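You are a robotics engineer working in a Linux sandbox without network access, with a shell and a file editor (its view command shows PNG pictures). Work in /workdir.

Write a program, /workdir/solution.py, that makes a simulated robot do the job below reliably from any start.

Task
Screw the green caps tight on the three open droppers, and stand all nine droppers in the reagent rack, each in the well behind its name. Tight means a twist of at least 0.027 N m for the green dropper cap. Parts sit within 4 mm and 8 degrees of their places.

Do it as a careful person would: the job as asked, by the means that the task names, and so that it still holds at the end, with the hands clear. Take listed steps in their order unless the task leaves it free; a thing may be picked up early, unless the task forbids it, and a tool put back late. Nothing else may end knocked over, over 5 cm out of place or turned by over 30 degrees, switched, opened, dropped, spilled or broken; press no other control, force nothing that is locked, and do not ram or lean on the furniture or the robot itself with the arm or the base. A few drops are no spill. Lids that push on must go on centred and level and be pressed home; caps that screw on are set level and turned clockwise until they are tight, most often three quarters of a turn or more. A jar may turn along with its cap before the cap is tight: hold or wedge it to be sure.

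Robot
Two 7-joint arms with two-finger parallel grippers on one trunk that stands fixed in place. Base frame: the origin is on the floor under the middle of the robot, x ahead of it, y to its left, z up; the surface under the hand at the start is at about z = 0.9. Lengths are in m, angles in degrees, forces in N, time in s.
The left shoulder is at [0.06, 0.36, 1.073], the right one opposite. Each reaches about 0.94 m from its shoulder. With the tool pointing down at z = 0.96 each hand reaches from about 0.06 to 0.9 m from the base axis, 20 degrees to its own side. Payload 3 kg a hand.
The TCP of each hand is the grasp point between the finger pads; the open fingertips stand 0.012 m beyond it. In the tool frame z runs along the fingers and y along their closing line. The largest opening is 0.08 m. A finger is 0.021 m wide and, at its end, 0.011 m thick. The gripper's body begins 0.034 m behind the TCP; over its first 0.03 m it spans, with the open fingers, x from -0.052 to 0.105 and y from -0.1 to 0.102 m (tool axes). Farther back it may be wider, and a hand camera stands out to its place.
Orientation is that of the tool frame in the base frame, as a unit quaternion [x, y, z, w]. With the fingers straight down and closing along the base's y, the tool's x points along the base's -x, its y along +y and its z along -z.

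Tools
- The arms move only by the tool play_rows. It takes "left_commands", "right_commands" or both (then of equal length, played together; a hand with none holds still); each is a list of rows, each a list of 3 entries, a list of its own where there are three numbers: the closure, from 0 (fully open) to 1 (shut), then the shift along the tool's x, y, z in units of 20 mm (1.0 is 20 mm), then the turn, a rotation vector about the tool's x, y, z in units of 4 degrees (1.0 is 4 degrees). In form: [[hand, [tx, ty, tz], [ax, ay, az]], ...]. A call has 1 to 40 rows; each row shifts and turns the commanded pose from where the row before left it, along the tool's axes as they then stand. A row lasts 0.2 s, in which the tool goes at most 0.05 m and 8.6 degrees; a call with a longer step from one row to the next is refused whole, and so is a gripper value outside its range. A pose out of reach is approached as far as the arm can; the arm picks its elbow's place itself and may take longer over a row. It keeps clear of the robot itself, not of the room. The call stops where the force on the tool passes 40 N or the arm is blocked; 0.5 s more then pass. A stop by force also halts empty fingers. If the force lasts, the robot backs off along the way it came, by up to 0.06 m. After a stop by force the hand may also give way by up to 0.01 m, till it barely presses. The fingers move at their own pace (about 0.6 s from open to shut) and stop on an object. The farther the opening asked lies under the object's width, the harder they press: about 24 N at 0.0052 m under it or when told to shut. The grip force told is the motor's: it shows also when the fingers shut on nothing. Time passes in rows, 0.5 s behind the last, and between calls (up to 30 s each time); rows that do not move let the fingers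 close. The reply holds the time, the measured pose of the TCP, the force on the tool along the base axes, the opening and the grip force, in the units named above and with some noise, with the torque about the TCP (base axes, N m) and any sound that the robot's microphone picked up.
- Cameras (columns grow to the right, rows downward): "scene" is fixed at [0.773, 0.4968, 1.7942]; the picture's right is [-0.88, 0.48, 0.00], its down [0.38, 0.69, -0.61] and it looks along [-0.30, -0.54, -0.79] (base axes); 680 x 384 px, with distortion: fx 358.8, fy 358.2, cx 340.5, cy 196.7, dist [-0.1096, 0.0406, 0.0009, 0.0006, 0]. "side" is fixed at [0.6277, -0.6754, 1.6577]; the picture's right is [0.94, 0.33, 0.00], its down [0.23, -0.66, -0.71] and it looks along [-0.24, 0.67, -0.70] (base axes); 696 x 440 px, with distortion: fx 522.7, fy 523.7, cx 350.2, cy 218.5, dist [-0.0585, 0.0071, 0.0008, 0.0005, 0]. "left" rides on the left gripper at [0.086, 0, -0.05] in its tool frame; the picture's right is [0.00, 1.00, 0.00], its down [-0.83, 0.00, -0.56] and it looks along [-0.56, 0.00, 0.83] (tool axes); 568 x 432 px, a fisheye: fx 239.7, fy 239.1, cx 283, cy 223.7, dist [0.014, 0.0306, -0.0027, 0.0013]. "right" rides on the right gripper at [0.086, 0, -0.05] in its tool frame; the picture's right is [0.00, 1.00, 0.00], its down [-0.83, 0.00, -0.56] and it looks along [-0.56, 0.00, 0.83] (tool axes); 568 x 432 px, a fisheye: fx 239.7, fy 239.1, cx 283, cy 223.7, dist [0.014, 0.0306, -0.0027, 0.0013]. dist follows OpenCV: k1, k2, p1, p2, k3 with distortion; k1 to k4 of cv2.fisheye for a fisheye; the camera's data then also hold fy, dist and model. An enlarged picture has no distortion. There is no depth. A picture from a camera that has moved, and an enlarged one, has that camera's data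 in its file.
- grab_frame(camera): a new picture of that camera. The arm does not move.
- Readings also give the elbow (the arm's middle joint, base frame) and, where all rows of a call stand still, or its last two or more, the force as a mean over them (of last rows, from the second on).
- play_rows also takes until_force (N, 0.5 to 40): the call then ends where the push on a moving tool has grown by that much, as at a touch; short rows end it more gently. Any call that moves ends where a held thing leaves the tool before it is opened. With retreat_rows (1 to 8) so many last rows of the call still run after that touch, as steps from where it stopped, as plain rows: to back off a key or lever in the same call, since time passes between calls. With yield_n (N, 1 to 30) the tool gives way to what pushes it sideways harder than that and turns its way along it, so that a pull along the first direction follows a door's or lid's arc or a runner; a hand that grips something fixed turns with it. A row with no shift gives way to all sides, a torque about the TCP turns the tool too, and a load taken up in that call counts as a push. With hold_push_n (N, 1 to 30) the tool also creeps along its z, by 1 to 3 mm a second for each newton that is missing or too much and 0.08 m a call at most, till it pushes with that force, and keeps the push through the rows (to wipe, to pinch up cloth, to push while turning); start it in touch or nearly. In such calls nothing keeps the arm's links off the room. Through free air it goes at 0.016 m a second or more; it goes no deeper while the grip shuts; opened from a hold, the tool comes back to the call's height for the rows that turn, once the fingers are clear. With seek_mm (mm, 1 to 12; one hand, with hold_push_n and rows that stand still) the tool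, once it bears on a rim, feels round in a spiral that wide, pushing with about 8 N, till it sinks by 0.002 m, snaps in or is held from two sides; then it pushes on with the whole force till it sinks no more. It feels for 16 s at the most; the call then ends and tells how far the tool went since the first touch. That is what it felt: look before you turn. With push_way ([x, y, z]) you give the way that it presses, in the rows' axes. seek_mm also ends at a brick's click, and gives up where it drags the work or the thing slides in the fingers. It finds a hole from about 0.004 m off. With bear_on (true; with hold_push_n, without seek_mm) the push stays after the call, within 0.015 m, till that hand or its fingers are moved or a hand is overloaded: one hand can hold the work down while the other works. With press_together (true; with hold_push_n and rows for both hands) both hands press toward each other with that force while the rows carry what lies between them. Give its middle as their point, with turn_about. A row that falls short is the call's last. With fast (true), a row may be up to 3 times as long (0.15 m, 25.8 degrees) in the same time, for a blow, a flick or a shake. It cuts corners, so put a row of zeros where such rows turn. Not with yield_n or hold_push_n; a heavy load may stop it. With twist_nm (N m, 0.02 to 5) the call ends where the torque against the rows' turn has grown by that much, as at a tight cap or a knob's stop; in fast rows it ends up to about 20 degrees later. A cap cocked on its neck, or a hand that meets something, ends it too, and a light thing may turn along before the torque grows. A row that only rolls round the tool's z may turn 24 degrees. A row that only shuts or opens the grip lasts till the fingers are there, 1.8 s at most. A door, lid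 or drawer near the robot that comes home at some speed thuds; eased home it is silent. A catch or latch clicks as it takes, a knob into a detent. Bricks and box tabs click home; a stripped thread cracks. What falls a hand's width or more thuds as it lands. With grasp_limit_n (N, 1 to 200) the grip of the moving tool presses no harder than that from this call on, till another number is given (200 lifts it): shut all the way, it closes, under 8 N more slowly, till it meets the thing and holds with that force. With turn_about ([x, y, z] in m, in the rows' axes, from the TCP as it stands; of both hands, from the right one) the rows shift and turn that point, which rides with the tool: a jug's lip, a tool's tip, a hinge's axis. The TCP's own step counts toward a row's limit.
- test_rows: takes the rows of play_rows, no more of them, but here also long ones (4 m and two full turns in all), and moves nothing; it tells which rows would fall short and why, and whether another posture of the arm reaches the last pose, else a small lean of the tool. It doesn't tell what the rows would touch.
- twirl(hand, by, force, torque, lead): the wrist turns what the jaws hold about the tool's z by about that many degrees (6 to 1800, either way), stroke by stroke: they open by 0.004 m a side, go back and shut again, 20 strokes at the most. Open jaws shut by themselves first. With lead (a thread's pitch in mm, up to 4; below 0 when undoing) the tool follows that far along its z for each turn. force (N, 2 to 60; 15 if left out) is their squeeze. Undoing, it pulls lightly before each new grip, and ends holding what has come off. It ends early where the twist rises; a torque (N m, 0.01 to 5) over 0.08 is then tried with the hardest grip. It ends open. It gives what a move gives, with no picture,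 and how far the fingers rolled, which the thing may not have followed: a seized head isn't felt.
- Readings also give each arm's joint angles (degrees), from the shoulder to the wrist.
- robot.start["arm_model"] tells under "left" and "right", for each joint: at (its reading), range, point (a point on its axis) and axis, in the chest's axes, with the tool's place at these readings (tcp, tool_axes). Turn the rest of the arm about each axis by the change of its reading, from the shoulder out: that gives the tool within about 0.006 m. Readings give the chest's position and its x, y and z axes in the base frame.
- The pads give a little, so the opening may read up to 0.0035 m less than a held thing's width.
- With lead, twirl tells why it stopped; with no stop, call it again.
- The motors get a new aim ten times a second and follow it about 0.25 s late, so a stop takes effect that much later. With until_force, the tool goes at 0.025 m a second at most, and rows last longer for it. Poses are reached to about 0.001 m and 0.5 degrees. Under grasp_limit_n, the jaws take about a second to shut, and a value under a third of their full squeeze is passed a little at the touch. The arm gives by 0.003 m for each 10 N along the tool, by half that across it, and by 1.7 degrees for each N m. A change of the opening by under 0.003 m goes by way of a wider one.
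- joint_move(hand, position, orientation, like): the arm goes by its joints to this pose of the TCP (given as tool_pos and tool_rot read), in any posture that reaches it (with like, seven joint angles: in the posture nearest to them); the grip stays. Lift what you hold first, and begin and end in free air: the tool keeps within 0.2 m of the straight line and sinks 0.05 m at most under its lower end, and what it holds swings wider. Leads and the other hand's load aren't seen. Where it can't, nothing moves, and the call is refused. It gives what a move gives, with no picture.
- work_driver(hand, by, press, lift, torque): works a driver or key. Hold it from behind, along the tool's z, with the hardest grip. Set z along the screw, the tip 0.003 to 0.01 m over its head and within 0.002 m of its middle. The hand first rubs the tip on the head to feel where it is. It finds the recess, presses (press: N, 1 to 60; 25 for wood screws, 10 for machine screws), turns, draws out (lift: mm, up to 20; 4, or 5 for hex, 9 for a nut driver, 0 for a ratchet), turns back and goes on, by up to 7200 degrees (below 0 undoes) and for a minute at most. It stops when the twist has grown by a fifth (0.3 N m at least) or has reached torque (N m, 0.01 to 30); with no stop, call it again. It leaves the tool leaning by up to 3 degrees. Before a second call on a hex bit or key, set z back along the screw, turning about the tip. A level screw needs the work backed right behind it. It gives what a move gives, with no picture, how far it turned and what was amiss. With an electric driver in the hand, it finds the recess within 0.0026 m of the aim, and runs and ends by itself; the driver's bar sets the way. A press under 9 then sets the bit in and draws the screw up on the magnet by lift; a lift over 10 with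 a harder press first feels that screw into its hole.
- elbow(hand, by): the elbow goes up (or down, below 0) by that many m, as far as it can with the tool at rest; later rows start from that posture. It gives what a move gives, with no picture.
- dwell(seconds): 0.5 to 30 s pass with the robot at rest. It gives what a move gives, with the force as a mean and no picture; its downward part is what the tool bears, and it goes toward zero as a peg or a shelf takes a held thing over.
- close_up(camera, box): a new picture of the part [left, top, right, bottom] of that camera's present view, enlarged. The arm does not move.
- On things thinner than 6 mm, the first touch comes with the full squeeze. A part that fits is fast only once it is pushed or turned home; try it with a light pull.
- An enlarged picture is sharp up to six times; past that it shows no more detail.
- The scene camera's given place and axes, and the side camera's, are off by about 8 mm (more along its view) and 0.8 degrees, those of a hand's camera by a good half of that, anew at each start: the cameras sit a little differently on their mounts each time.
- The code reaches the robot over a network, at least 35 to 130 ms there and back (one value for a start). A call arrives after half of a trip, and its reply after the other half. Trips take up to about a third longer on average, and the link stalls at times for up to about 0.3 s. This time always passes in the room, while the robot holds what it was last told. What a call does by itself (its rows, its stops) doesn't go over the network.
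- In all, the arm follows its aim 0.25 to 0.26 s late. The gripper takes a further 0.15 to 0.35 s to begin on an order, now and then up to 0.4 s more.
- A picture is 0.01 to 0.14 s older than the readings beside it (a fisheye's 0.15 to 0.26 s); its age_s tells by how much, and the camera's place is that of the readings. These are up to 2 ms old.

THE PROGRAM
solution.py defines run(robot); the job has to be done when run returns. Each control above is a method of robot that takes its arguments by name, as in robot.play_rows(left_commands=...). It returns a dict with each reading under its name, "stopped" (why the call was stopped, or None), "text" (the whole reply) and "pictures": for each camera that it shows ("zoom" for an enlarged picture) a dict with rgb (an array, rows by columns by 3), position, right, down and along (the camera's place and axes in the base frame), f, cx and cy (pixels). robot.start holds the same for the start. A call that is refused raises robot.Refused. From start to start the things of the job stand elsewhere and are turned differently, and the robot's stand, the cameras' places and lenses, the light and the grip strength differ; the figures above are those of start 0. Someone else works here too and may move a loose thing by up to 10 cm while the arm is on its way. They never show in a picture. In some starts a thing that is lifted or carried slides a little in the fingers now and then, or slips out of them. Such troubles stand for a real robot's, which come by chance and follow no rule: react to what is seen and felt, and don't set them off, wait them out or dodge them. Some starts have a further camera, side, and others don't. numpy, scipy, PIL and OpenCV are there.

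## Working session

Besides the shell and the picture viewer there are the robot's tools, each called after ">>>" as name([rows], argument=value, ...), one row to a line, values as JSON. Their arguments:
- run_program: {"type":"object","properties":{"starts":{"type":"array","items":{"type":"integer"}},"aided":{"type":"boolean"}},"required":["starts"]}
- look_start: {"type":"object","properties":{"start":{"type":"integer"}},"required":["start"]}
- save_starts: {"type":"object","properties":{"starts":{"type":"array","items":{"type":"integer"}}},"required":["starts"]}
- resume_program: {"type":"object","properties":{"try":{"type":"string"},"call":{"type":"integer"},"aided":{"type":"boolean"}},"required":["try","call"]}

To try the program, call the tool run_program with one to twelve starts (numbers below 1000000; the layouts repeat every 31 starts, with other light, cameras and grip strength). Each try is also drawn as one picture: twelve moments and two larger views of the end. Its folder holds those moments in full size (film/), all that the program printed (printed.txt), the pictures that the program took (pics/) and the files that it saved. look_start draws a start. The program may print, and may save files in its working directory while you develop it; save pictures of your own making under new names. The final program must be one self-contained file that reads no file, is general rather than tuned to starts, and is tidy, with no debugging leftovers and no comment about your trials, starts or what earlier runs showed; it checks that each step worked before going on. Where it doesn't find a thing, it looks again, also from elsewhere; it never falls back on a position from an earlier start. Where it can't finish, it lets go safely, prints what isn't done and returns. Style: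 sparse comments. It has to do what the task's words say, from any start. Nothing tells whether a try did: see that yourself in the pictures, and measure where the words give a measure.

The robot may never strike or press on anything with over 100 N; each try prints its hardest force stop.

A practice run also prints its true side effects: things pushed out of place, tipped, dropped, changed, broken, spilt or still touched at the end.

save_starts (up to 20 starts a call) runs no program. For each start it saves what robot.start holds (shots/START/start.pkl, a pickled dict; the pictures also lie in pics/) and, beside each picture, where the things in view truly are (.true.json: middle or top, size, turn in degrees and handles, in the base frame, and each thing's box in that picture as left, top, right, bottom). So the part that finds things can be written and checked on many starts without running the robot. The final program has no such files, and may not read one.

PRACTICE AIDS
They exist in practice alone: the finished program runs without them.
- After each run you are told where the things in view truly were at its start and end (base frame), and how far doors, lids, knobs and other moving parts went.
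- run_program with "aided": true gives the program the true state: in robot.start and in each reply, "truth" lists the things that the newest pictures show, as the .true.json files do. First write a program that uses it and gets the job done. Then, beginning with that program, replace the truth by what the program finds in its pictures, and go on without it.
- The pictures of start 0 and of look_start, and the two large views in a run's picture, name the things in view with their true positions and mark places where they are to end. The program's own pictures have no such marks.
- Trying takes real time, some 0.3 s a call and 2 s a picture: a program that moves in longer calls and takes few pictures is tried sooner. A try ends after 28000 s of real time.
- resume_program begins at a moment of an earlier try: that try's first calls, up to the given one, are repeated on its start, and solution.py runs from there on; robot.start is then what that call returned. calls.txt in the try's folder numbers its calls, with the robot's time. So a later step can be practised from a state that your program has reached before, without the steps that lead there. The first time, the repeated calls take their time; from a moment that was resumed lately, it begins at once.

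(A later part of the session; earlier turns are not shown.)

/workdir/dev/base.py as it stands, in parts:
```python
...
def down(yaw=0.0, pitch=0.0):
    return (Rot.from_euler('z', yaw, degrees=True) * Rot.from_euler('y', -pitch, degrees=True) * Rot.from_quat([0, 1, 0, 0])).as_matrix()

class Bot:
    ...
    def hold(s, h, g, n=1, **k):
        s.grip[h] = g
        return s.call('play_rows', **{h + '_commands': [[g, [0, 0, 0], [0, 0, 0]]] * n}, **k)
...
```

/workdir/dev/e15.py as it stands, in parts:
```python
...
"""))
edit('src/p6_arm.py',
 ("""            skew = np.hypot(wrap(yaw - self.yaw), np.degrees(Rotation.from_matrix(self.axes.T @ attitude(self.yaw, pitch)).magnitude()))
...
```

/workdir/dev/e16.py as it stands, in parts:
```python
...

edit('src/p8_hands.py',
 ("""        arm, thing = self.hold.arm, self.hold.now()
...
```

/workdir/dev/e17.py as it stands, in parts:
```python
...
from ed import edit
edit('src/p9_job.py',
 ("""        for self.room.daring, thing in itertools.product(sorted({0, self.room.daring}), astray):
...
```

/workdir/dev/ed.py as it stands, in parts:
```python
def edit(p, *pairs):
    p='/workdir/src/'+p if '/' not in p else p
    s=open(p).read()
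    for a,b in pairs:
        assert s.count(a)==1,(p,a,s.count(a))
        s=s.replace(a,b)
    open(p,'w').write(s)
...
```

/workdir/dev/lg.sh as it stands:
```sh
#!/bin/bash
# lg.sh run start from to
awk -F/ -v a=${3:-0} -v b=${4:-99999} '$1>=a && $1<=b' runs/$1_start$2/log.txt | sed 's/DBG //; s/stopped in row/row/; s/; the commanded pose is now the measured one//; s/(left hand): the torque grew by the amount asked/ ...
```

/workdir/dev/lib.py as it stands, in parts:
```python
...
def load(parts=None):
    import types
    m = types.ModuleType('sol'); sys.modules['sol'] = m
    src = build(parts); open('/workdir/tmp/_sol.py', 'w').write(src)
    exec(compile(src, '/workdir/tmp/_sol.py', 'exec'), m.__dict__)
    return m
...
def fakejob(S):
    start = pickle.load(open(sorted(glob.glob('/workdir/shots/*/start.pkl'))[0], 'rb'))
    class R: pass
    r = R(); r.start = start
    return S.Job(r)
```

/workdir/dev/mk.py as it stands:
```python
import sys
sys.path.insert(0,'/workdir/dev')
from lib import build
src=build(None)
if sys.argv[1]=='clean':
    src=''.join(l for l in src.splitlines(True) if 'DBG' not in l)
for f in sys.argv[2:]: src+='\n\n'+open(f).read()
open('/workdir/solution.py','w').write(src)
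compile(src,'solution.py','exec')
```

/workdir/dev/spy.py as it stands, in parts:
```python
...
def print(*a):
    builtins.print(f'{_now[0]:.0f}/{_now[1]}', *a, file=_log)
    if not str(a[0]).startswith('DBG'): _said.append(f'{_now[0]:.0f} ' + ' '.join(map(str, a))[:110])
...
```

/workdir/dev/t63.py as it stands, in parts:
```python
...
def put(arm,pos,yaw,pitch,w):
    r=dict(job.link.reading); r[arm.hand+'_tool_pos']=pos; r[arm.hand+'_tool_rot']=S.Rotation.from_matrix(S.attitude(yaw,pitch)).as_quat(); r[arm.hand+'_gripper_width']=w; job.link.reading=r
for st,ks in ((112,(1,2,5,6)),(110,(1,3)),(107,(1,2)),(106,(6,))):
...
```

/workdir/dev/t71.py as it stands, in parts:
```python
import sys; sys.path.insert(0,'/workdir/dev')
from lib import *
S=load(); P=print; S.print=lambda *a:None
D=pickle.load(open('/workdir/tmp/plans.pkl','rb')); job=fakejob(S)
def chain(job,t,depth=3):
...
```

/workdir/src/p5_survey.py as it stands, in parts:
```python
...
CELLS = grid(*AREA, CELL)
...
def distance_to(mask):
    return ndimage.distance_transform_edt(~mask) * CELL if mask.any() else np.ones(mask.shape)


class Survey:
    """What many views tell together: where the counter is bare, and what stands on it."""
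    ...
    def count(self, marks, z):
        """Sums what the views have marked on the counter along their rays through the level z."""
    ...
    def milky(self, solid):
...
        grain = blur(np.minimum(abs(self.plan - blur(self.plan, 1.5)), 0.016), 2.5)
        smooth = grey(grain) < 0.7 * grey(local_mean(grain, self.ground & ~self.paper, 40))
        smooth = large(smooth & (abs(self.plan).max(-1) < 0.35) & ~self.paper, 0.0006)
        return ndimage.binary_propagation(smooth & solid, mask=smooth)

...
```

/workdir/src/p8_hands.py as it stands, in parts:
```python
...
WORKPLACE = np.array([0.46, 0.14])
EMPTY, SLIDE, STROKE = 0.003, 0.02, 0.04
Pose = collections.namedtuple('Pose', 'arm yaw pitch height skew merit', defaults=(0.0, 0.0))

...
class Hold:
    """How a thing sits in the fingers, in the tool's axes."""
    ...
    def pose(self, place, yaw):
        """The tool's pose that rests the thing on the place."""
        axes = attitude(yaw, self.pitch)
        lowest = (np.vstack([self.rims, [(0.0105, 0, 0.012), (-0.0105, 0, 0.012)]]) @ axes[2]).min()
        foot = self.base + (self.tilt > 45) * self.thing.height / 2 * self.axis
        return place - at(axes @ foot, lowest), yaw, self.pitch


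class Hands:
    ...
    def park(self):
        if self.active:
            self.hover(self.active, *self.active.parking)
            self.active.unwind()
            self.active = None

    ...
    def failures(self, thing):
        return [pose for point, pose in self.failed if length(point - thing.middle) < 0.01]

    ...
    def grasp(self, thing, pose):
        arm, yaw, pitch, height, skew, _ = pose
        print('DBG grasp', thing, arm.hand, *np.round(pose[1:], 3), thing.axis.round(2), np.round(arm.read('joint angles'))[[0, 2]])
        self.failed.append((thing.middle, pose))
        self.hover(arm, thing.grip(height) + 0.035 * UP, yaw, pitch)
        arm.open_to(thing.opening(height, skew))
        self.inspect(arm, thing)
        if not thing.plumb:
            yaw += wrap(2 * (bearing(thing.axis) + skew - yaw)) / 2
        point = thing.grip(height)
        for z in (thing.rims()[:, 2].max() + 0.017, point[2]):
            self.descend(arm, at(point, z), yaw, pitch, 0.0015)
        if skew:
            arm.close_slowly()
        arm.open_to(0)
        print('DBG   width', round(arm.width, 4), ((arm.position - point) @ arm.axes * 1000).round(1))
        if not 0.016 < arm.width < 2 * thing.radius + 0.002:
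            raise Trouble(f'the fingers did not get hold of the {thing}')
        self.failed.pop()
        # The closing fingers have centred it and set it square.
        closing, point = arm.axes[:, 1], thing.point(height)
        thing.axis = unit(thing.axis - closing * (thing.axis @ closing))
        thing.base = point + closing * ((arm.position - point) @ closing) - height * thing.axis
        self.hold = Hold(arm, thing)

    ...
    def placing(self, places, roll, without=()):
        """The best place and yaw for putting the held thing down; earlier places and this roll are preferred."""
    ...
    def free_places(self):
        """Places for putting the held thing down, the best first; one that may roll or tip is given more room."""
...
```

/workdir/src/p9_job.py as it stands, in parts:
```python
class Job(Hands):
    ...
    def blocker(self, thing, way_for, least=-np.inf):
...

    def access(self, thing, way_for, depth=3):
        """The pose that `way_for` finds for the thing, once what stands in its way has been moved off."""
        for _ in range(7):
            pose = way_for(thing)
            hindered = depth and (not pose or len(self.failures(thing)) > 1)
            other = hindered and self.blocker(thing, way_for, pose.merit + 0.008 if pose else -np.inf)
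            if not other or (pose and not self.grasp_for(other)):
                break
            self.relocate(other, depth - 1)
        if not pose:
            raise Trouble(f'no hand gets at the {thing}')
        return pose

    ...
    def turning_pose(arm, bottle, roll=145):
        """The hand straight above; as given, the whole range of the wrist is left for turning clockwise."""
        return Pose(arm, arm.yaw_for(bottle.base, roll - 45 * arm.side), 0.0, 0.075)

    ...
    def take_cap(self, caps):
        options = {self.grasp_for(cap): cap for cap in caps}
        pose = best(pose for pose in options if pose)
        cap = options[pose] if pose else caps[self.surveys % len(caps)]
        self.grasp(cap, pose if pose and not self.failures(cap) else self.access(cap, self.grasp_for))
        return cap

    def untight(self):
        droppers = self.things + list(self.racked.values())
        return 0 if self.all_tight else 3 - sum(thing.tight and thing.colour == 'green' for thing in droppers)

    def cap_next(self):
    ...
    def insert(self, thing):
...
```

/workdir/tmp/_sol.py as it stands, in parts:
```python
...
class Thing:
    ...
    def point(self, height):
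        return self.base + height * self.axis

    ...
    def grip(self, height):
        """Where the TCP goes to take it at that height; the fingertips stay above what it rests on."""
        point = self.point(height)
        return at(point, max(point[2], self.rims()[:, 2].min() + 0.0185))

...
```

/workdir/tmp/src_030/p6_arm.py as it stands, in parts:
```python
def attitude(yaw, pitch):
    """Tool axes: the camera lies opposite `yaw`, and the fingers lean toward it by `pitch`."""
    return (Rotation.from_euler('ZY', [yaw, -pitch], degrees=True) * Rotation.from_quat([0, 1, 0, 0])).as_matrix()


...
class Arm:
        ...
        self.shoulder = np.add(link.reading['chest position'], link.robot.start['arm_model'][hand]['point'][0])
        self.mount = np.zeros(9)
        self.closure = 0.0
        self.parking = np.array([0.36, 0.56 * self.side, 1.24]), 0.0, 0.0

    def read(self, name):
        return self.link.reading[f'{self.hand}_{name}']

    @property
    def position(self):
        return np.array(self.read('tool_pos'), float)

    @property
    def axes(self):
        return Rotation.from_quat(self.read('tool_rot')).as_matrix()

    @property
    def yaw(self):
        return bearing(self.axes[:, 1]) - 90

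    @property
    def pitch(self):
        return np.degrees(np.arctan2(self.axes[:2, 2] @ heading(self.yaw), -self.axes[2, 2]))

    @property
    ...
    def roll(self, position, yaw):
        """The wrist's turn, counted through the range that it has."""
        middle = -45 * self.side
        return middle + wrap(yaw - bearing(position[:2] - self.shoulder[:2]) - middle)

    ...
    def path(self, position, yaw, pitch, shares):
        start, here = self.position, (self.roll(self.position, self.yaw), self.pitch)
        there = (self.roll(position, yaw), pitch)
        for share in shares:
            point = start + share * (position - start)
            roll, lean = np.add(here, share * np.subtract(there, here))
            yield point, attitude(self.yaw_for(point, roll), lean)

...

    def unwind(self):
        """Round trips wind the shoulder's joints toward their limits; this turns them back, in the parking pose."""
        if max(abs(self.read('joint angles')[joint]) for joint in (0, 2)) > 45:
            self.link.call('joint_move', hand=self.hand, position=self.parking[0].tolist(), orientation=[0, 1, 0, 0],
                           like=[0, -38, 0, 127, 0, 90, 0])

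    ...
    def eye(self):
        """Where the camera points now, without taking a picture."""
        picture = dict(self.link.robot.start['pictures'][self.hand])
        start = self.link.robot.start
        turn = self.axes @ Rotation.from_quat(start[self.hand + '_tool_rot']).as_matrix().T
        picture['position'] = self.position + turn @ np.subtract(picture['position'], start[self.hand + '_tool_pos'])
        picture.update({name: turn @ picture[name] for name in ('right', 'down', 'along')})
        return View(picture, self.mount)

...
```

```bash
cd /workdir; export MALLOC_TRIM_THRESHOLD_=2000000000 MALLOC_MMAP_THRESHOLD_=2000000000; for s in 113 119; do bash dev/lg.sh 031 $s 0 9999 170 | grep -E "STOP|Looking|grasp g.cap|tight|heard" ; done; bash dev/lg.sh 031 119 0 9999 170 | grep -E " (seat|insert|set down)" | cut -c1-110 | tail -22; python3 - <<'E'
L=[l.split() for l in open('runs/030_start119/calls.txt') if l[0].isdigit()]
t=0; s=''
for l in L:
    dt=float(l[1])-t; t=float(l[1])
    k={'play_rows':'','close_up':'Z','grab_frame':'F','joint_move':'J','test_rows':'T','dwell':'D'}[l[-1]]
    s+=(f'\n{l[0]}/{t:.0f}{k}:' if k=='Z' else f' {k}' if k else f' {dt:.1f}')
print('\n'.join(x for x in s.split('\n') if len(x)>14 and x.count('F')<4))
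E
```

```text
110/47 STOP play_rows {'until_force': 2.5} row 14 (right hand): the force on the tool changed by as much as was asked; the commanded pose now lies on the row's line, as f
111/48 grasp g.cap at (0.803, 0.159) left -60.0 0.0 0.018 0.0 0.011 [0. 0. 1.] [ -7. -19.]
133/55 Looking again: the g.cap at (0.800, 0.157) is no longer there.
176/88 grasp g.cap at (0.810, 0.224) left 0.0 0.0 0.018 0.0 0.011 [0. 0. 1.] [ -8. -18.]
249/112 STOP play_rows {'until_force': 3.0} row 15 (left hand): the force on the tool changed by as much as was asked; the commanded pose now lies on the row's line, as f
250/113 grasp g.capped (0.461, 0.140) left 71.278 0.0 0.075 0.0 0.0 [0. 0. 1.] [12. 16.]
282/125 grasp g.capped (0.463, 0.140) left 71.309 0.0 0.075 0.0 0.0 [0. 0. 1.] [26.  3.]
311/140 tight 362 2 0.7
343/155 STOP play_rows {'until_force': 2.5} row 16 (left hand): the force on the tool changed by as much as was asked; the commanded pose now lies on the row's line, as f
344/156 grasp g.cap at (0.705, 0.072) left -60.0 25.0 0.018 0.0 -0.001 [0. 0. 1.] [ 8. 26.]
388/177 STOP play_rows {'until_force': 3.0} row 14 (left hand): the force on the tool changed by as much as was asked; the commanded pose now lies on the row's line, as f
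389/178 grasp g.capped (0.375, 0.156) left 66.956 0.0 0.075 0.0 0.0 [0. 0. 1.] [-15.  66.]
421/190 grasp g.capped (0.375, 0.155) left 66.966 0.0 0.075 0.0 0.0 [0. 0. 1.] [27.  7.]
448/204 tight 362 2 0.1
483/220 STOP play_rows {'until_force': 2.5} row 17 (left hand): the force on the tool changed by as much as was asked; the commanded pose now lies on the row's line, as f
529/239 STOP play_rows {'until_force': 2.5} row 14 (left hand): the force on the tool changed by as much as was asked; the commanded pose now lies on the row's line, as f
572/259 STOP play_rows {'until_force': 2.5} row 16 (left hand): the force on the tool changed by as much as was asked; the commanded pose now lies on the row's line, as f
574/260 grasp g.cap at (0.766, -0.002) left -30.0 18.0 0.018 0.0 0.008 [0. 0. 1.] [-29.  46.]
620/287 STOP play_rows {'until_force': 3.0} row 14 (left hand): the force on the tool changed by as much as was asked; the commanded pose now lies on the row's line, as f
622/288 grasp g.capped (0.447, 0.226) left 80.878 0.0 0.075 0.0 0.0 [0. 0. 1.] [-121.  139.]
655/301 grasp g.capped (0.449, 0.227) left 81.063 0.0 0.075 0.0 0.0 [0. 0. 1.] [-81. 105.]
683/315 tight 365 2 -0.1
737/346 STOP play_rows {'until_force': 5.0} row 18 (right hand): the force on the tool changed by as much as was asked; the commanded pose now lies on the row's line, as 
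776/367 STOP play_rows {'until_force': 5.0} row 17 (right hand): the force on the tool changed by as much as was asked; the commanded pose now lies on the row's line, as 
812/387 STOP play_rows {'until_force': 5.0} row 18 (right hand): the force on the tool changed by as much as was asked; the commanded pose now lies on the row's line, as 
855/412 STOP play_rows {'until_force': 5.0} row 17 (right hand): the force on the tool changed by as much as was asked; the commanded pose now lies on the row's line, as 
892/432 STOP play_rows {'until_force': 5.0} row 17 (right hand): the force on the tool changed by as much as was asked; the commanded pose now lies on the row's line, as 
927/452 STOP play_rows {'until_force': 5.0} row 19 (right hand): the force on the tool changed by as much as was asked; the commanded pose now lies on the row's line, as 
965/473 STOP play_rows {'until_force': 5.0} row 18 (right hand): the force on the tool changed by as much as was asked; the commanded pose now lies on the row's line, as 
1007/497 STOP play_rows {'until_force': 5.0} row 17 (right hand): the force on the tool changed by as much as was asked; the commanded pose now lies on the row's line, as
1045/518 STOP play_rows {'until_force': 5.0} row 17 (right hand): the force on the tool changed by as much as was asked; the commanded pose now lies on the row's line, as
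1089/552 The three g.caps are tight, and all nine droppers stand in their wells.
108/46 STOP play_rows {'until_force': 2.5} row 16 (left hand): the force on the tool changed by as much as was asked; the commanded pose now lies on the row's line, as fa
109/47 grasp g.cap at (0.627, 0.353) left -97.5 0.0 0.018 0.0 0.012 [0. 0. 1.] [22.  7.]
160/74 STOP play_rows {'until_force': 3.0} row 15 (left hand): the force on the tool changed by as much as was asked; the commanded pose now lies on the row's line, as fa
161/75 grasp g.capped (0.459, 0.142) left 71.405 0.0 0.075 0.0 0.0 [0. 0. 1.] [10. 18.]
193/87 grasp g.capped (0.460, 0.142) left 71.388 0.0 0.075 0.0 0.0 [0. 0. 1.] [25.  4.]
220/101 tight 362 2 0.8
253/117 STOP play_rows {'until_force': 2.5} row 16 (left hand): the force on the tool changed by as much as was asked; the commanded pose now lies on the row's line, as f
255/118 grasp g.cap at (0.819, 0.080) left -52.5 10.0 0.018 0.0 0.005 [0. 0. 1.] [10. 28.]
300/144 STOP play_rows {'until_force': 3.0} row 13 (left hand): the force on the tool changed by as much as was asked; the commanded pose now lies on the row's line, as f
302/145 grasp g.capped (0.398, 0.080) left 60.429 0.0 0.075 0.0 0.0 [0. 0. 1.] [-17.  61.]
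333/157 grasp g.capped (0.397, 0.079) left 60.263 0.0 0.075 0.0 0.0 [0. 0. 1.] [17. 23.]
362/172 tight 362 2 0.8
394/187 STOP play_rows {'until_force': 2.5} row 15 (left hand): the force on the tool changed by as much as was asked; the commanded pose now lies on the row's line, as f
434/205 STOP play_rows {'until_force': 2.5} row 16 (left hand): the force on the tool changed by as much as was asked; the commanded pose now lies on the row's line, as f
436/206 grasp g.cap at (0.848, 0.022) left 157.5 -50.0 0.018 0.0 -0.033 [0. 0. 1.] [-31.  70.]
458/218 STOP play_rows {} row 2 (left hand): the arm was blocked (forearm on something outside) [(array([0.849, 0.019, 0.926]), [1.1, -0.2, 0.4]), (array([ 0.36, -0.56,  
458/218 Looking again: the left hand does not reach its place.
505/253 grasp g.cap at (0.848, 0.022) left 157.5 -50.0 0.018 0.0 -0.048 [0. 0. 1.] [ -7. -18.]
582/282 STOP play_rows {'until_force': 3.0} row 13 (left hand): the force on the tool changed by as much as was asked; the commanded pose now lies on the row's line, as f
583/283 grasp g.capped (0.397, 0.203) left 75.06 0.0 0.075 0.0 0.0 [0. 0. 1.] [ 8. -2.]
614/294 grasp g.capped (0.399, 0.203) left 75.102 0.0 0.075 0.0 0.0 [0. 0. 1.] [ 48. -25.]
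640/307 tight 363 2 0.1
690/339 STOP play_rows {'until_force': 5.0} row 18 (right hand): the force on the tool changed by as much as was asked; the commanded pose now lies on the row's line, as 
727/358 STOP play_rows {'until_force': 5.0} row 18 (right hand): the force on the tool changed by as much as was asked; the commanded pose now lies on the row's line, as 
763/378 STOP play_rows {'until_force': 5.0} row 18 (right hand): the force on the tool changed by as much as was asked; the commanded pose now lies on the row's line, as 
803/401 STOP play_rows {'until_force': 5.0} row 17 (right hand): the force on the tool changed by as much as was asked; the commanded pose now lies on the row's line, as 
837/419 STOP play_rows {'until_force': 5.0} row 18 (right hand): the force on the tool changed by as much as was asked; the commanded pose now lies on the row's line, as 
873/439 STOP play_rows {'until_force': 5.0} row 18 (right hand): the force on the tool changed by as much as was asked; the commanded pose now lies on the row's line, as 
911/460 STOP play_rows {'until_force': 5.0} row 18 (right hand): the force on the tool changed by as much as was asked; the commanded pose now lies on the row's line, as 
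957/488 STOP play_rows {'until_force': 5.0} row 18 (right hand): the force on the tool changed by as much as was asked; the commanded pose now lies on the row's line, as 
997/510 STOP play_rows {'until_force': 5.0} row 17 (right hand): the force on the tool changed by as much as was asked; the commanded pose now lies on the row's line, as 
1040/544 The three g.caps are tight, and all nine droppers stand in their wells.
108/46 set down True [0.4588 0.1421 0.9003] [-0. -0.  1.] -68 0 0.3
160/74 seat True [-0.3 -1.1 72.3] [ 0.2 -0.2 60.8] [0.1, 0.9, 0.6] 0
253/117 set down True [0.3977 0.0808 0.9008] [-0. -0.  1.] 22 -10 0.8
300/144 seat True [-0.1 -0.3 71.5] [-0.7  0.2 61. ] [0.7, 0.2, 1.2] 10
394/187 set down True [0.3973 0.2025 0.9008] [0. 0. 1.] -30 0 0.8
434/205 set down True [0.467  0.0296 0.8998] [-0. -0.  1.] -38 10 -0.2
582/282 seat True [ 0.7  0.1 71.1] [ 0.1 -0.7 60.9] [0.1, 0.1, 0.3] -50
690/339 insert True [-0.3 -0.4  6.7] [-0.6, 1.2, 1.0]
727/358 insert True [0.2 1.1 7. ] [-0.1, -0.1, 0.0]
763/378 insert True [-0.3 -0.2  7.3] [0.1, 0.4, 0.9]
803/401 insert True [0.5 0.9 7.1] [0.0, -0.4, 0.1]
837/419 insert True [-0.1 -0.   7.2] [0.2, -0.8, 0.1]
873/439 insert True [0.1 0.5 7. ] [0.1, -0.6, 0.6]
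911/460 insert True [-0.  -0.4  7. ] [-0.6, 0.1, 0.4]
957/488 insert True [ 0.5 -0.1  7.3] [0.1, 0.3, 0.0]
997/510 insert True [-0.6 -0.2  7.1] [0.2, 1.0, 0.7]
34/79Z: 1.6 1.2 2.8 1.3 2.8 3.9 2.4 2.0
43/97Z: 1.3 1.6 3.9 1.2 6.5 1.9 2.6 1.6 1.9
53/120Z: 1.3 1.2 1.2 2.4 1.3 2.0 1.1 2.3 2.0 2.8
68/144Z: 2.6 1.3 1.2 1.2 1.2 1.2 3.7 1.2 2.1 2.5 0.8
80/163Z: 1.5 1.2 2.0 1.2 8.6 8.7 1.0 2.1 2.0 1.8 5.4 0.9
93/200Z: 1.2 1.5 2.0 1.2 5.2 1.9 1.4 2.0 1.9
103/218Z: 4.6 1.0
106/224Z: 1.7 1.4 2.8 1.3 2.6 3.3 3.3 2.0
115/242Z: 1.4 1.6 3.7 1.2 4.9 1.9 2.6 1.6 1.2
125/262Z: 1.3 1.6 2.0 1.2 2.2 2.2 3.2
137/283Z: 2.6 1.3 1.2 1.2 1.2 1.2 1.2 3.3 1.2 2.1 2.4 0.8
150/303Z: 1.6 2.0 1.0 8.6 8.6 1.0 1.6 2.1 2.0 5.4 0.8
162/338Z: 1.3 1.5 2.0 1.2 5.2 1.8 1.7 2.2 1.9
172/357Z: 5.2 1.2
175/363Z: 1.6 1.2 2.8 1.2 2.6 3.5 2.8 2.1
184/381Z: 1.5 3.8 1.3 7.1 1.9 3.0 1.6
192/402Z: 1.3 1.4 2.2 1.2 2.9 3.6 3.4 2.0
201/420Z: 1.4 1.6 3.8 1.2 2.9 1.9 4.5 0.8
210/438Z: 1.3 4.8 1.2 2.1 1.2 1.2 2.7 4.3 1.6
222/462Z: T 2.7 2.6 1.2 1.2 1.2 1.2 3.4 1.5 2.0 2.4 0.9
235/483Z: 1.3 1.6 1.2 2.0 1.2 8.6 8.7 1.0 1.6 2.0 5.7 0.8
248/519Z: 1.3 1.4 2.0 1.2 5.3 1.8 1.2 2.0 1.9
258/537Z: 2.8 3.3 3.4
272/558Z: 3.3 1.7
275/563Z: 1.3 1.4 1.2 2.3 1.1 2.8 2.2 3.3 1.8
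285/580Z: F 2.4 1.2 4.2 1.2 2.8 5.2
293/598Z: 3.2 0.8
296/602Z: 1.5 2.3 1.0 2.4 2.2 4.8 1.8
304/618Z: F 1.8 1.8 1.2 4.0 1.3 3.0 2.9
313/634Z: 2.9 0.7
316/638Z: 1.4 1.4 1.2 2.2 1.2 2.4 2.5 3.6 1.9
326/656Z: F 1.8 1.8 1.2 1.2 4.2 1.7 3.6 2.8 1.6 0.8
338/677Z: 1.6 2.2 1.2 2.7 2.3 2.6 1.8
346/692Z: F 1.8 2.0 1.2 1.2 4.4 1.5 2.7 2.8
356/710Z: 3.8 0.8
359/714Z: 1.3 1.4 2.2 1.3 1.3 2.7 2.5 2.4 1.8
369/731Z: F 1.7 1.8 1.3 1.2 1.2 1.2 1.2 1.2 4.3 1.0 3.2 1.8 2.4 1.7 0.8
386/758Z: 1.5 2.2 1.4 2.4 2.5 3.1 1.8
394/773Z: F 2.3 1.3 4.1 1.5 3.2 1.9 3.0 1.6 0.8
405/793Z: 1.3 1.4 2.2 1.3 2.4 2.4 3.2 1.9
414/809Z: F 2.5 1.4 4.0 1.2 2.9 3.1
422/824Z: 3.3 0.8
425/828Z: 1.3 1.4 2.0 1.2 2.9 2.0 3.8 1.9
434/845Z: F 1.8 1.9 1.2 3.9 1.0 3.9 1.9 2.9 1.7 0.8
446/866Z: 1.5 2.2 1.2 1.2 2.7 2.4 3.9 1.8
```

```bash
cd /workdir; export MALLOC_TRIM_THRESHOLD_=2000000000 MALLOC_MMAP_THRESHOLD_=2000000000; python3 - <<'E'
import sys; sys.path.insert(0,'dev')
from ed import edit
edit('p6_arm.py',("""    def unwind(self):
        \"\"\"Round trips wind the shoulder's joints toward their limits; this turns them back, in the parking pose.\"\"\"
        if max(abs(self.read('joint angles')[joint]) for joint in (0, 2)) > 45:
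""","""    @property
    def wound(self):
        \"\"\"Round trips wind the shoulder's joints toward their limits, and that swings the elbow out and down.\"\"\"
        return max(abs(self.read('joint angles')[joint]) for joint in (0, 2)) > 45

    def unwind(self):
        \"\"\"Turns the shoulder's joints back, in the parking pose.\"\"\"
        if self.wound:
"""))
edit('p8_hands.py',("""        self.failed.append((thing.middle, pose))
""","""        self.failed.append((thing.middle, pose))
        if abs(pitch) > 25 and arm.wound:
            self.park()
"""),("""EMPTY, SLIDE, STROKE = 0.003, 0.02, 0.04
""","""EMPTY, SLIDE, STROKE, CRAMPED = 0.003, 0.02, 0.04, -0.02
"""))
edit('p9_job.py',("""    def access(self, thing, way_for, depth=3):
        \"\"\"The pose that `way_for` finds for the thing, once what stands in its way has been moved off.\"\"\"
""","""    def hindered(self, thing, pose):
        return not pose or len(self.failures(thing)) > 1 or (thing.standing and pose.merit < CRAMPED)

    def access(self, thing, way_for, depth=3):
        \"\"\"The pose that `way_for` finds for the thing, once what stands in its way has been moved off.\"\"\"
"""),("""            hindered = depth and (not pose or len(self.failures(thing)) > 1)
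            other = hindered and self.blocker(thing, way_for, pose.merit + 0.008 if pose else -np.inf)
""","""            least = max(pose.merit + 0.008, CRAMPED) if pose else -np.inf
            other = depth and self.hindered(thing, pose) and self.blocker(thing, way_for, least)
"""),("pose if pose and not self.failures(cap) else self.access(cap, self.grasp_for))","self.access(cap, self.grasp_for) if self.hindered(cap, pose) else pose)"))
E
cat > dev/t72.py <<'E'
import sys; sys.path.insert(0,'/workdir/dev')
from lib import *
S=load(); P=print; S.print=lambda *a:None; S.Arm.reaches=lambda *a:True
D=pickle.load(open('/workdir/tmp/plans.pkl','rb'))
def put(job,arm,pos,yaw,pitch,w):
    r=dict(job.link.reading); r[arm.hand+'_tool_pos']=pos; r[arm.hand+'_tool_rot']=S.Rotation.from_matrix(S.attitude(yaw,pitch)).as_quat(); r[arm.hand+'_gripper_width']=w; job.link.reading=r
for n,d in D.items():
    if n.startswith('029') or (sys.argv[1:] and n[-3:] not in sys.argv[1:]): continue
    job=fakejob(S); room=d['room']; job.room=room; job.rack=room.rack; job.things=list(room.things); out=[]
    sv=S.Survey.__new__(S.Survey); sv.plan,sv.ground,sv.paper=d['plan'],d['ground'],d['paper']
    v=(S.distance_to(sv.milky((room.clutter>0.94)&(S.CELLS[...,0]>0.35)))<0.021)&(room.clutter!=0.936)
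    room.clutter=np.maximum(room.clutter,np.where(v,0.976,0.9))
    def grasp(t,p):
        out.append(f'{t.kind[:4]}{t.colour[0]}:{p.merit*1000:.0f}/{p.pitch:.0f}'); put(job,p.arm,t.grip(p.height),p.yaw,p.pitch,0.02); job.hold=S.Hold(p.arm,t); job.active=p.arm
    def set_down():
        arm=job.hold.arm; pl,y=job.placing(job.free_places(),arm.roll(arm.position,arm.yaw)); job.hold.thing.base=pl; job.hold=None
    def seat(b):
        arm=job.hold.arm; job.placing([b.point(S.RIM_HEIGHT)],arm.roll(b.base,job.turning_pose(arm,b,90).yaw),[b])
    def tighten(a,b): b.tight=True; job.all_tight=not job.untight()
    job.grasp,job.set_down,job.seat,job.tighten=grasp,set_down,seat,tighten; job.release=lambda:setattr(job,'hold',None)
    try:
        while job.untight(): job.cap_next()
    except S.Trouble as e: out.append('TROUBLE '+str(e))
    P(n[-3:],' '.join(out),flush=True)
E
(python3 dev/t72.py $(seq 101 112) > tmp/o1.txt 2>&1 &  python3 dev/t72.py $(seq 113 124) > tmp/o2.txt 2>&1; wait); cat tmp/o1.txt tmp/o2.txt
```

```text
101 openg:11/0 capg:12/0 openg:9/10 capg:11/0 openg:12/0 capg:7/18
102 openg:4/-50 capg:9/10 openg:11/0 capg:4/-20 openg:12/0 capg:5/-40
103 openg:11/0 capg:12/0 openg:8/0 capg:12/0 openg:12/0 cappb:12/0 capg:8/18
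104 openg:11/0 capg:12/0 openg:12/0 capg:12/0 openg:12/0 capg:1/10
105 openg:11/0 capg:12/0 openg:12/0 capg:12/0 openg:12/0 capg:4/0
106 openg:11/0 capg:9/10 openg:12/0 openg:12/0 capg:4/18 capg:9/10
107 openg:11/0 capg:11/0 openg:12/0 capg:7/25 openg:12/0 capg:3/-30
108 openg:11/0 capg:12/0 openg:12/0 capg:12/0 openg:12/0 capg:7/-30
109 openg:11/0 capg:4/25 openg:12/0 capg:-0/18 openg:12/0 capg:9/10
110 openg:11/0 capg:12/0 openg:12/0 capg:12/0 openg:12/0 capg:9/10
111 openg:11/0 capg:11/0 openg:12/0 capg:9/10 openg:12/0 capg:8/18
112 openg:11/0 capg:12/0 openg:12/0 capg:9/10 openg:12/0 cappb:12/0 capg:-1/25
113 openg:11/0 capg:11/0 openg:12/0 capg:-1/25 openg:12/0 cappb:12/0 cappb:12/0 capg:8/18
114 openg:11/0 capg:12/0 openg:12/0 capg:12/0 openg:12/0 capg:12/0
115 openg:11/0 capg:11/0 openg:12/0 capg:8/-20 openg:12/0 cappb:11/0 capg:-0/25
116 openg:11/0 capg:11/0 openg:12/0 capg:9/-10 openg:12/0 capg:8/18
117 capg:11/0 openg:12/0 capg:4/18 openg:12/0 capg:-13/25
118 openg:11/0 capg:11/0 openg:12/0 capg:12/0 openg:12/0 capg:9/10
119 openg:11/0 capg:11/0 openg:9/10 capg:5/10 openg:12/0 cappb:9/10 capg:-32/-40
120 openg:8/-10 capg:12/0 openg:12/0 capg:12/0 openg:12/0 capg:6/-40
121 openg:11/0 capg:12/0 openg:12/0 capg:12/0 openg:12/0 capg:11/0
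122 openg:11/0 capg:12/0 openg:12/0 capg:12/0 openg:5/-10 capg:11/0
123 openg:11/0 capg:12/0 openg:12/0 capg:0/18 openg:12/0 cappr:11/0 capg:-0/0
124 openg:11/0 capg:12/0 openg:12/0 capg:12/0 openg:9/10 capg:9/10
```

```bash
cd /workdir && python3 dev/mk.py clean && cp solution.py tmp/clean_032.py && rm -rf tmp/src_032 && cp -r src tmp/src_032 && wc solution.py && grep -n "DBG\|debug\|spy" solution.py; awk 'length>130' solution.py | wc -l; python3 -m pyflakes solution.py 2>&1 | head; diff tmp/clean_030.py solution.py
```

```text
 1767 10144 89173 solution.py
0
python3.13: No module named pyflakes
617a618,624
>     def milky(self, solid):
>         """Where the solid things go on in the counter's own tone and hide only its grain."""
>         grain = blur(np.minimum(abs(self.plan - blur(self.plan, 1.5)), 0.016), 2.5)
>         smooth = grey(grain) < 0.7 * grey(local_mean(grain, self.ground & ~self.paper, 40))
>         smooth = large(smooth & (abs(self.plan).max(-1) < 0.35) & ~self.paper, 0.0006)
>         return ndimage.binary_propagation(smooth & solid, mask=smooth)
> 
625a633,634
>         inland = CELLS[..., 0] > AREA[0][0] + 0.13
>         heights = np.maximum(heights, np.where(distance_to(self.milky((heights > 0.94) & inland)) < 0.021, 0.976, TABLE))
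631,632c640
<         tall = (heights > 1.04) & (distance_to(self.dark) > 0.015) & (CELLS[..., 0] > AREA[0][0] + 0.13)
<         tall = ndimage.binary_opening(tall, iterations=4)
---
>         tall = ndimage.binary_opening((heights > 1.04) & (distance_to(self.dark) > 0.015) & inland, iterations=4)
942a951,955
>     @property
>     def wound(self):
>         """Round trips wind the shoulder's joints toward their limits, and that swings the elbow out and down."""
>         return max(abs(self.read('joint angles')[joint]) for joint in (0, 2)) > 45
> 
944,945c957,958
<         """Round trips wind the shoulder's joints toward their limits; this turns them back, in the parking pose."""
<         if max(abs(self.read('joint angles')[joint]) for joint in (0, 2)) > 45:
---
>         """Turns the shoulder's joints back, in the parking pose."""
>         if self.wound:
1086c1099
< EMPTY, SLIDE, STROKE = 0.003, 0.02, 0.04
---
> EMPTY, SLIDE, STROKE, CRAMPED = 0.003, 0.02, 0.04, -0.02
1235a1249,1251
>     def failures(self, thing):
>         return [pose for point, pose in self.failed if length(point - thing.middle) < 0.01]
> 
1239d1254
<         failed = [pose for point, pose in self.failed if length(point - thing.middle) < 0.01]
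1241c1256
<         poses = []
---
>         failed, poses = self.failures(thing), []
1262a1278,1279
>         if abs(pitch) > 25 and arm.wound:
>             self.park()
1453,1454c1470,1475
<     def blocker(self, thing, way_for):
<         """A standing thing that keeps the hands from this one."""
---
>     def blocker(self, thing, way_for, least=-np.inf):
>         """A standing thing that keeps the hands from any way to this one with more than the least merit."""
>         def opens(count):
>             pose = way_for(thing, others[:count])
>             return pose and pose.merit > least
> 
1457,1458c1478,1479
<         if others and way_for(thing, others):
<             return next(other for count, other in enumerate(others, 1) if way_for(thing, others[:count]))
---
>         if others and opens(len(others)):
>             return next(other for count, other in enumerate(others, 1) if opens(count))
1462a1484,1486
>     def hindered(self, thing, pose):
>         return not pose or len(self.failures(thing)) > 1 or (thing.standing and pose.merit < CRAMPED)
> 
1467,1468c1491,1493
<             other = depth and not pose and self.blocker(thing, way_for)
<             if not other:
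---
>             least = max(pose.merit + 0.008, CRAMPED) if pose else -np.inf
>             other = depth and self.hindered(thing, pose) and self.blocker(thing, way_for, least)
>             if not other or (pose and not self.grasp_for(other)):
1595c1620
<         self.grasp(cap, pose or self.access(cap, self.grasp_for))
---
>         self.grasp(cap, self.access(cap, self.grasp_for) if self.hindered(cap, pose) else pose)
1730,1731c1755,1758
<         job.pursue(job.cap_next, job.untight)
<         job.pursue(job.rack_next, job.unracked)
---
>         # A cap that could not be got at may be within reach once the other droppers are out of the way.
>         for _ in range(2):
>             job.pursue(job.cap_next, job.untight)
>             job.pursue(job.rack_next, lambda: job.unracked() - job.untight())
```

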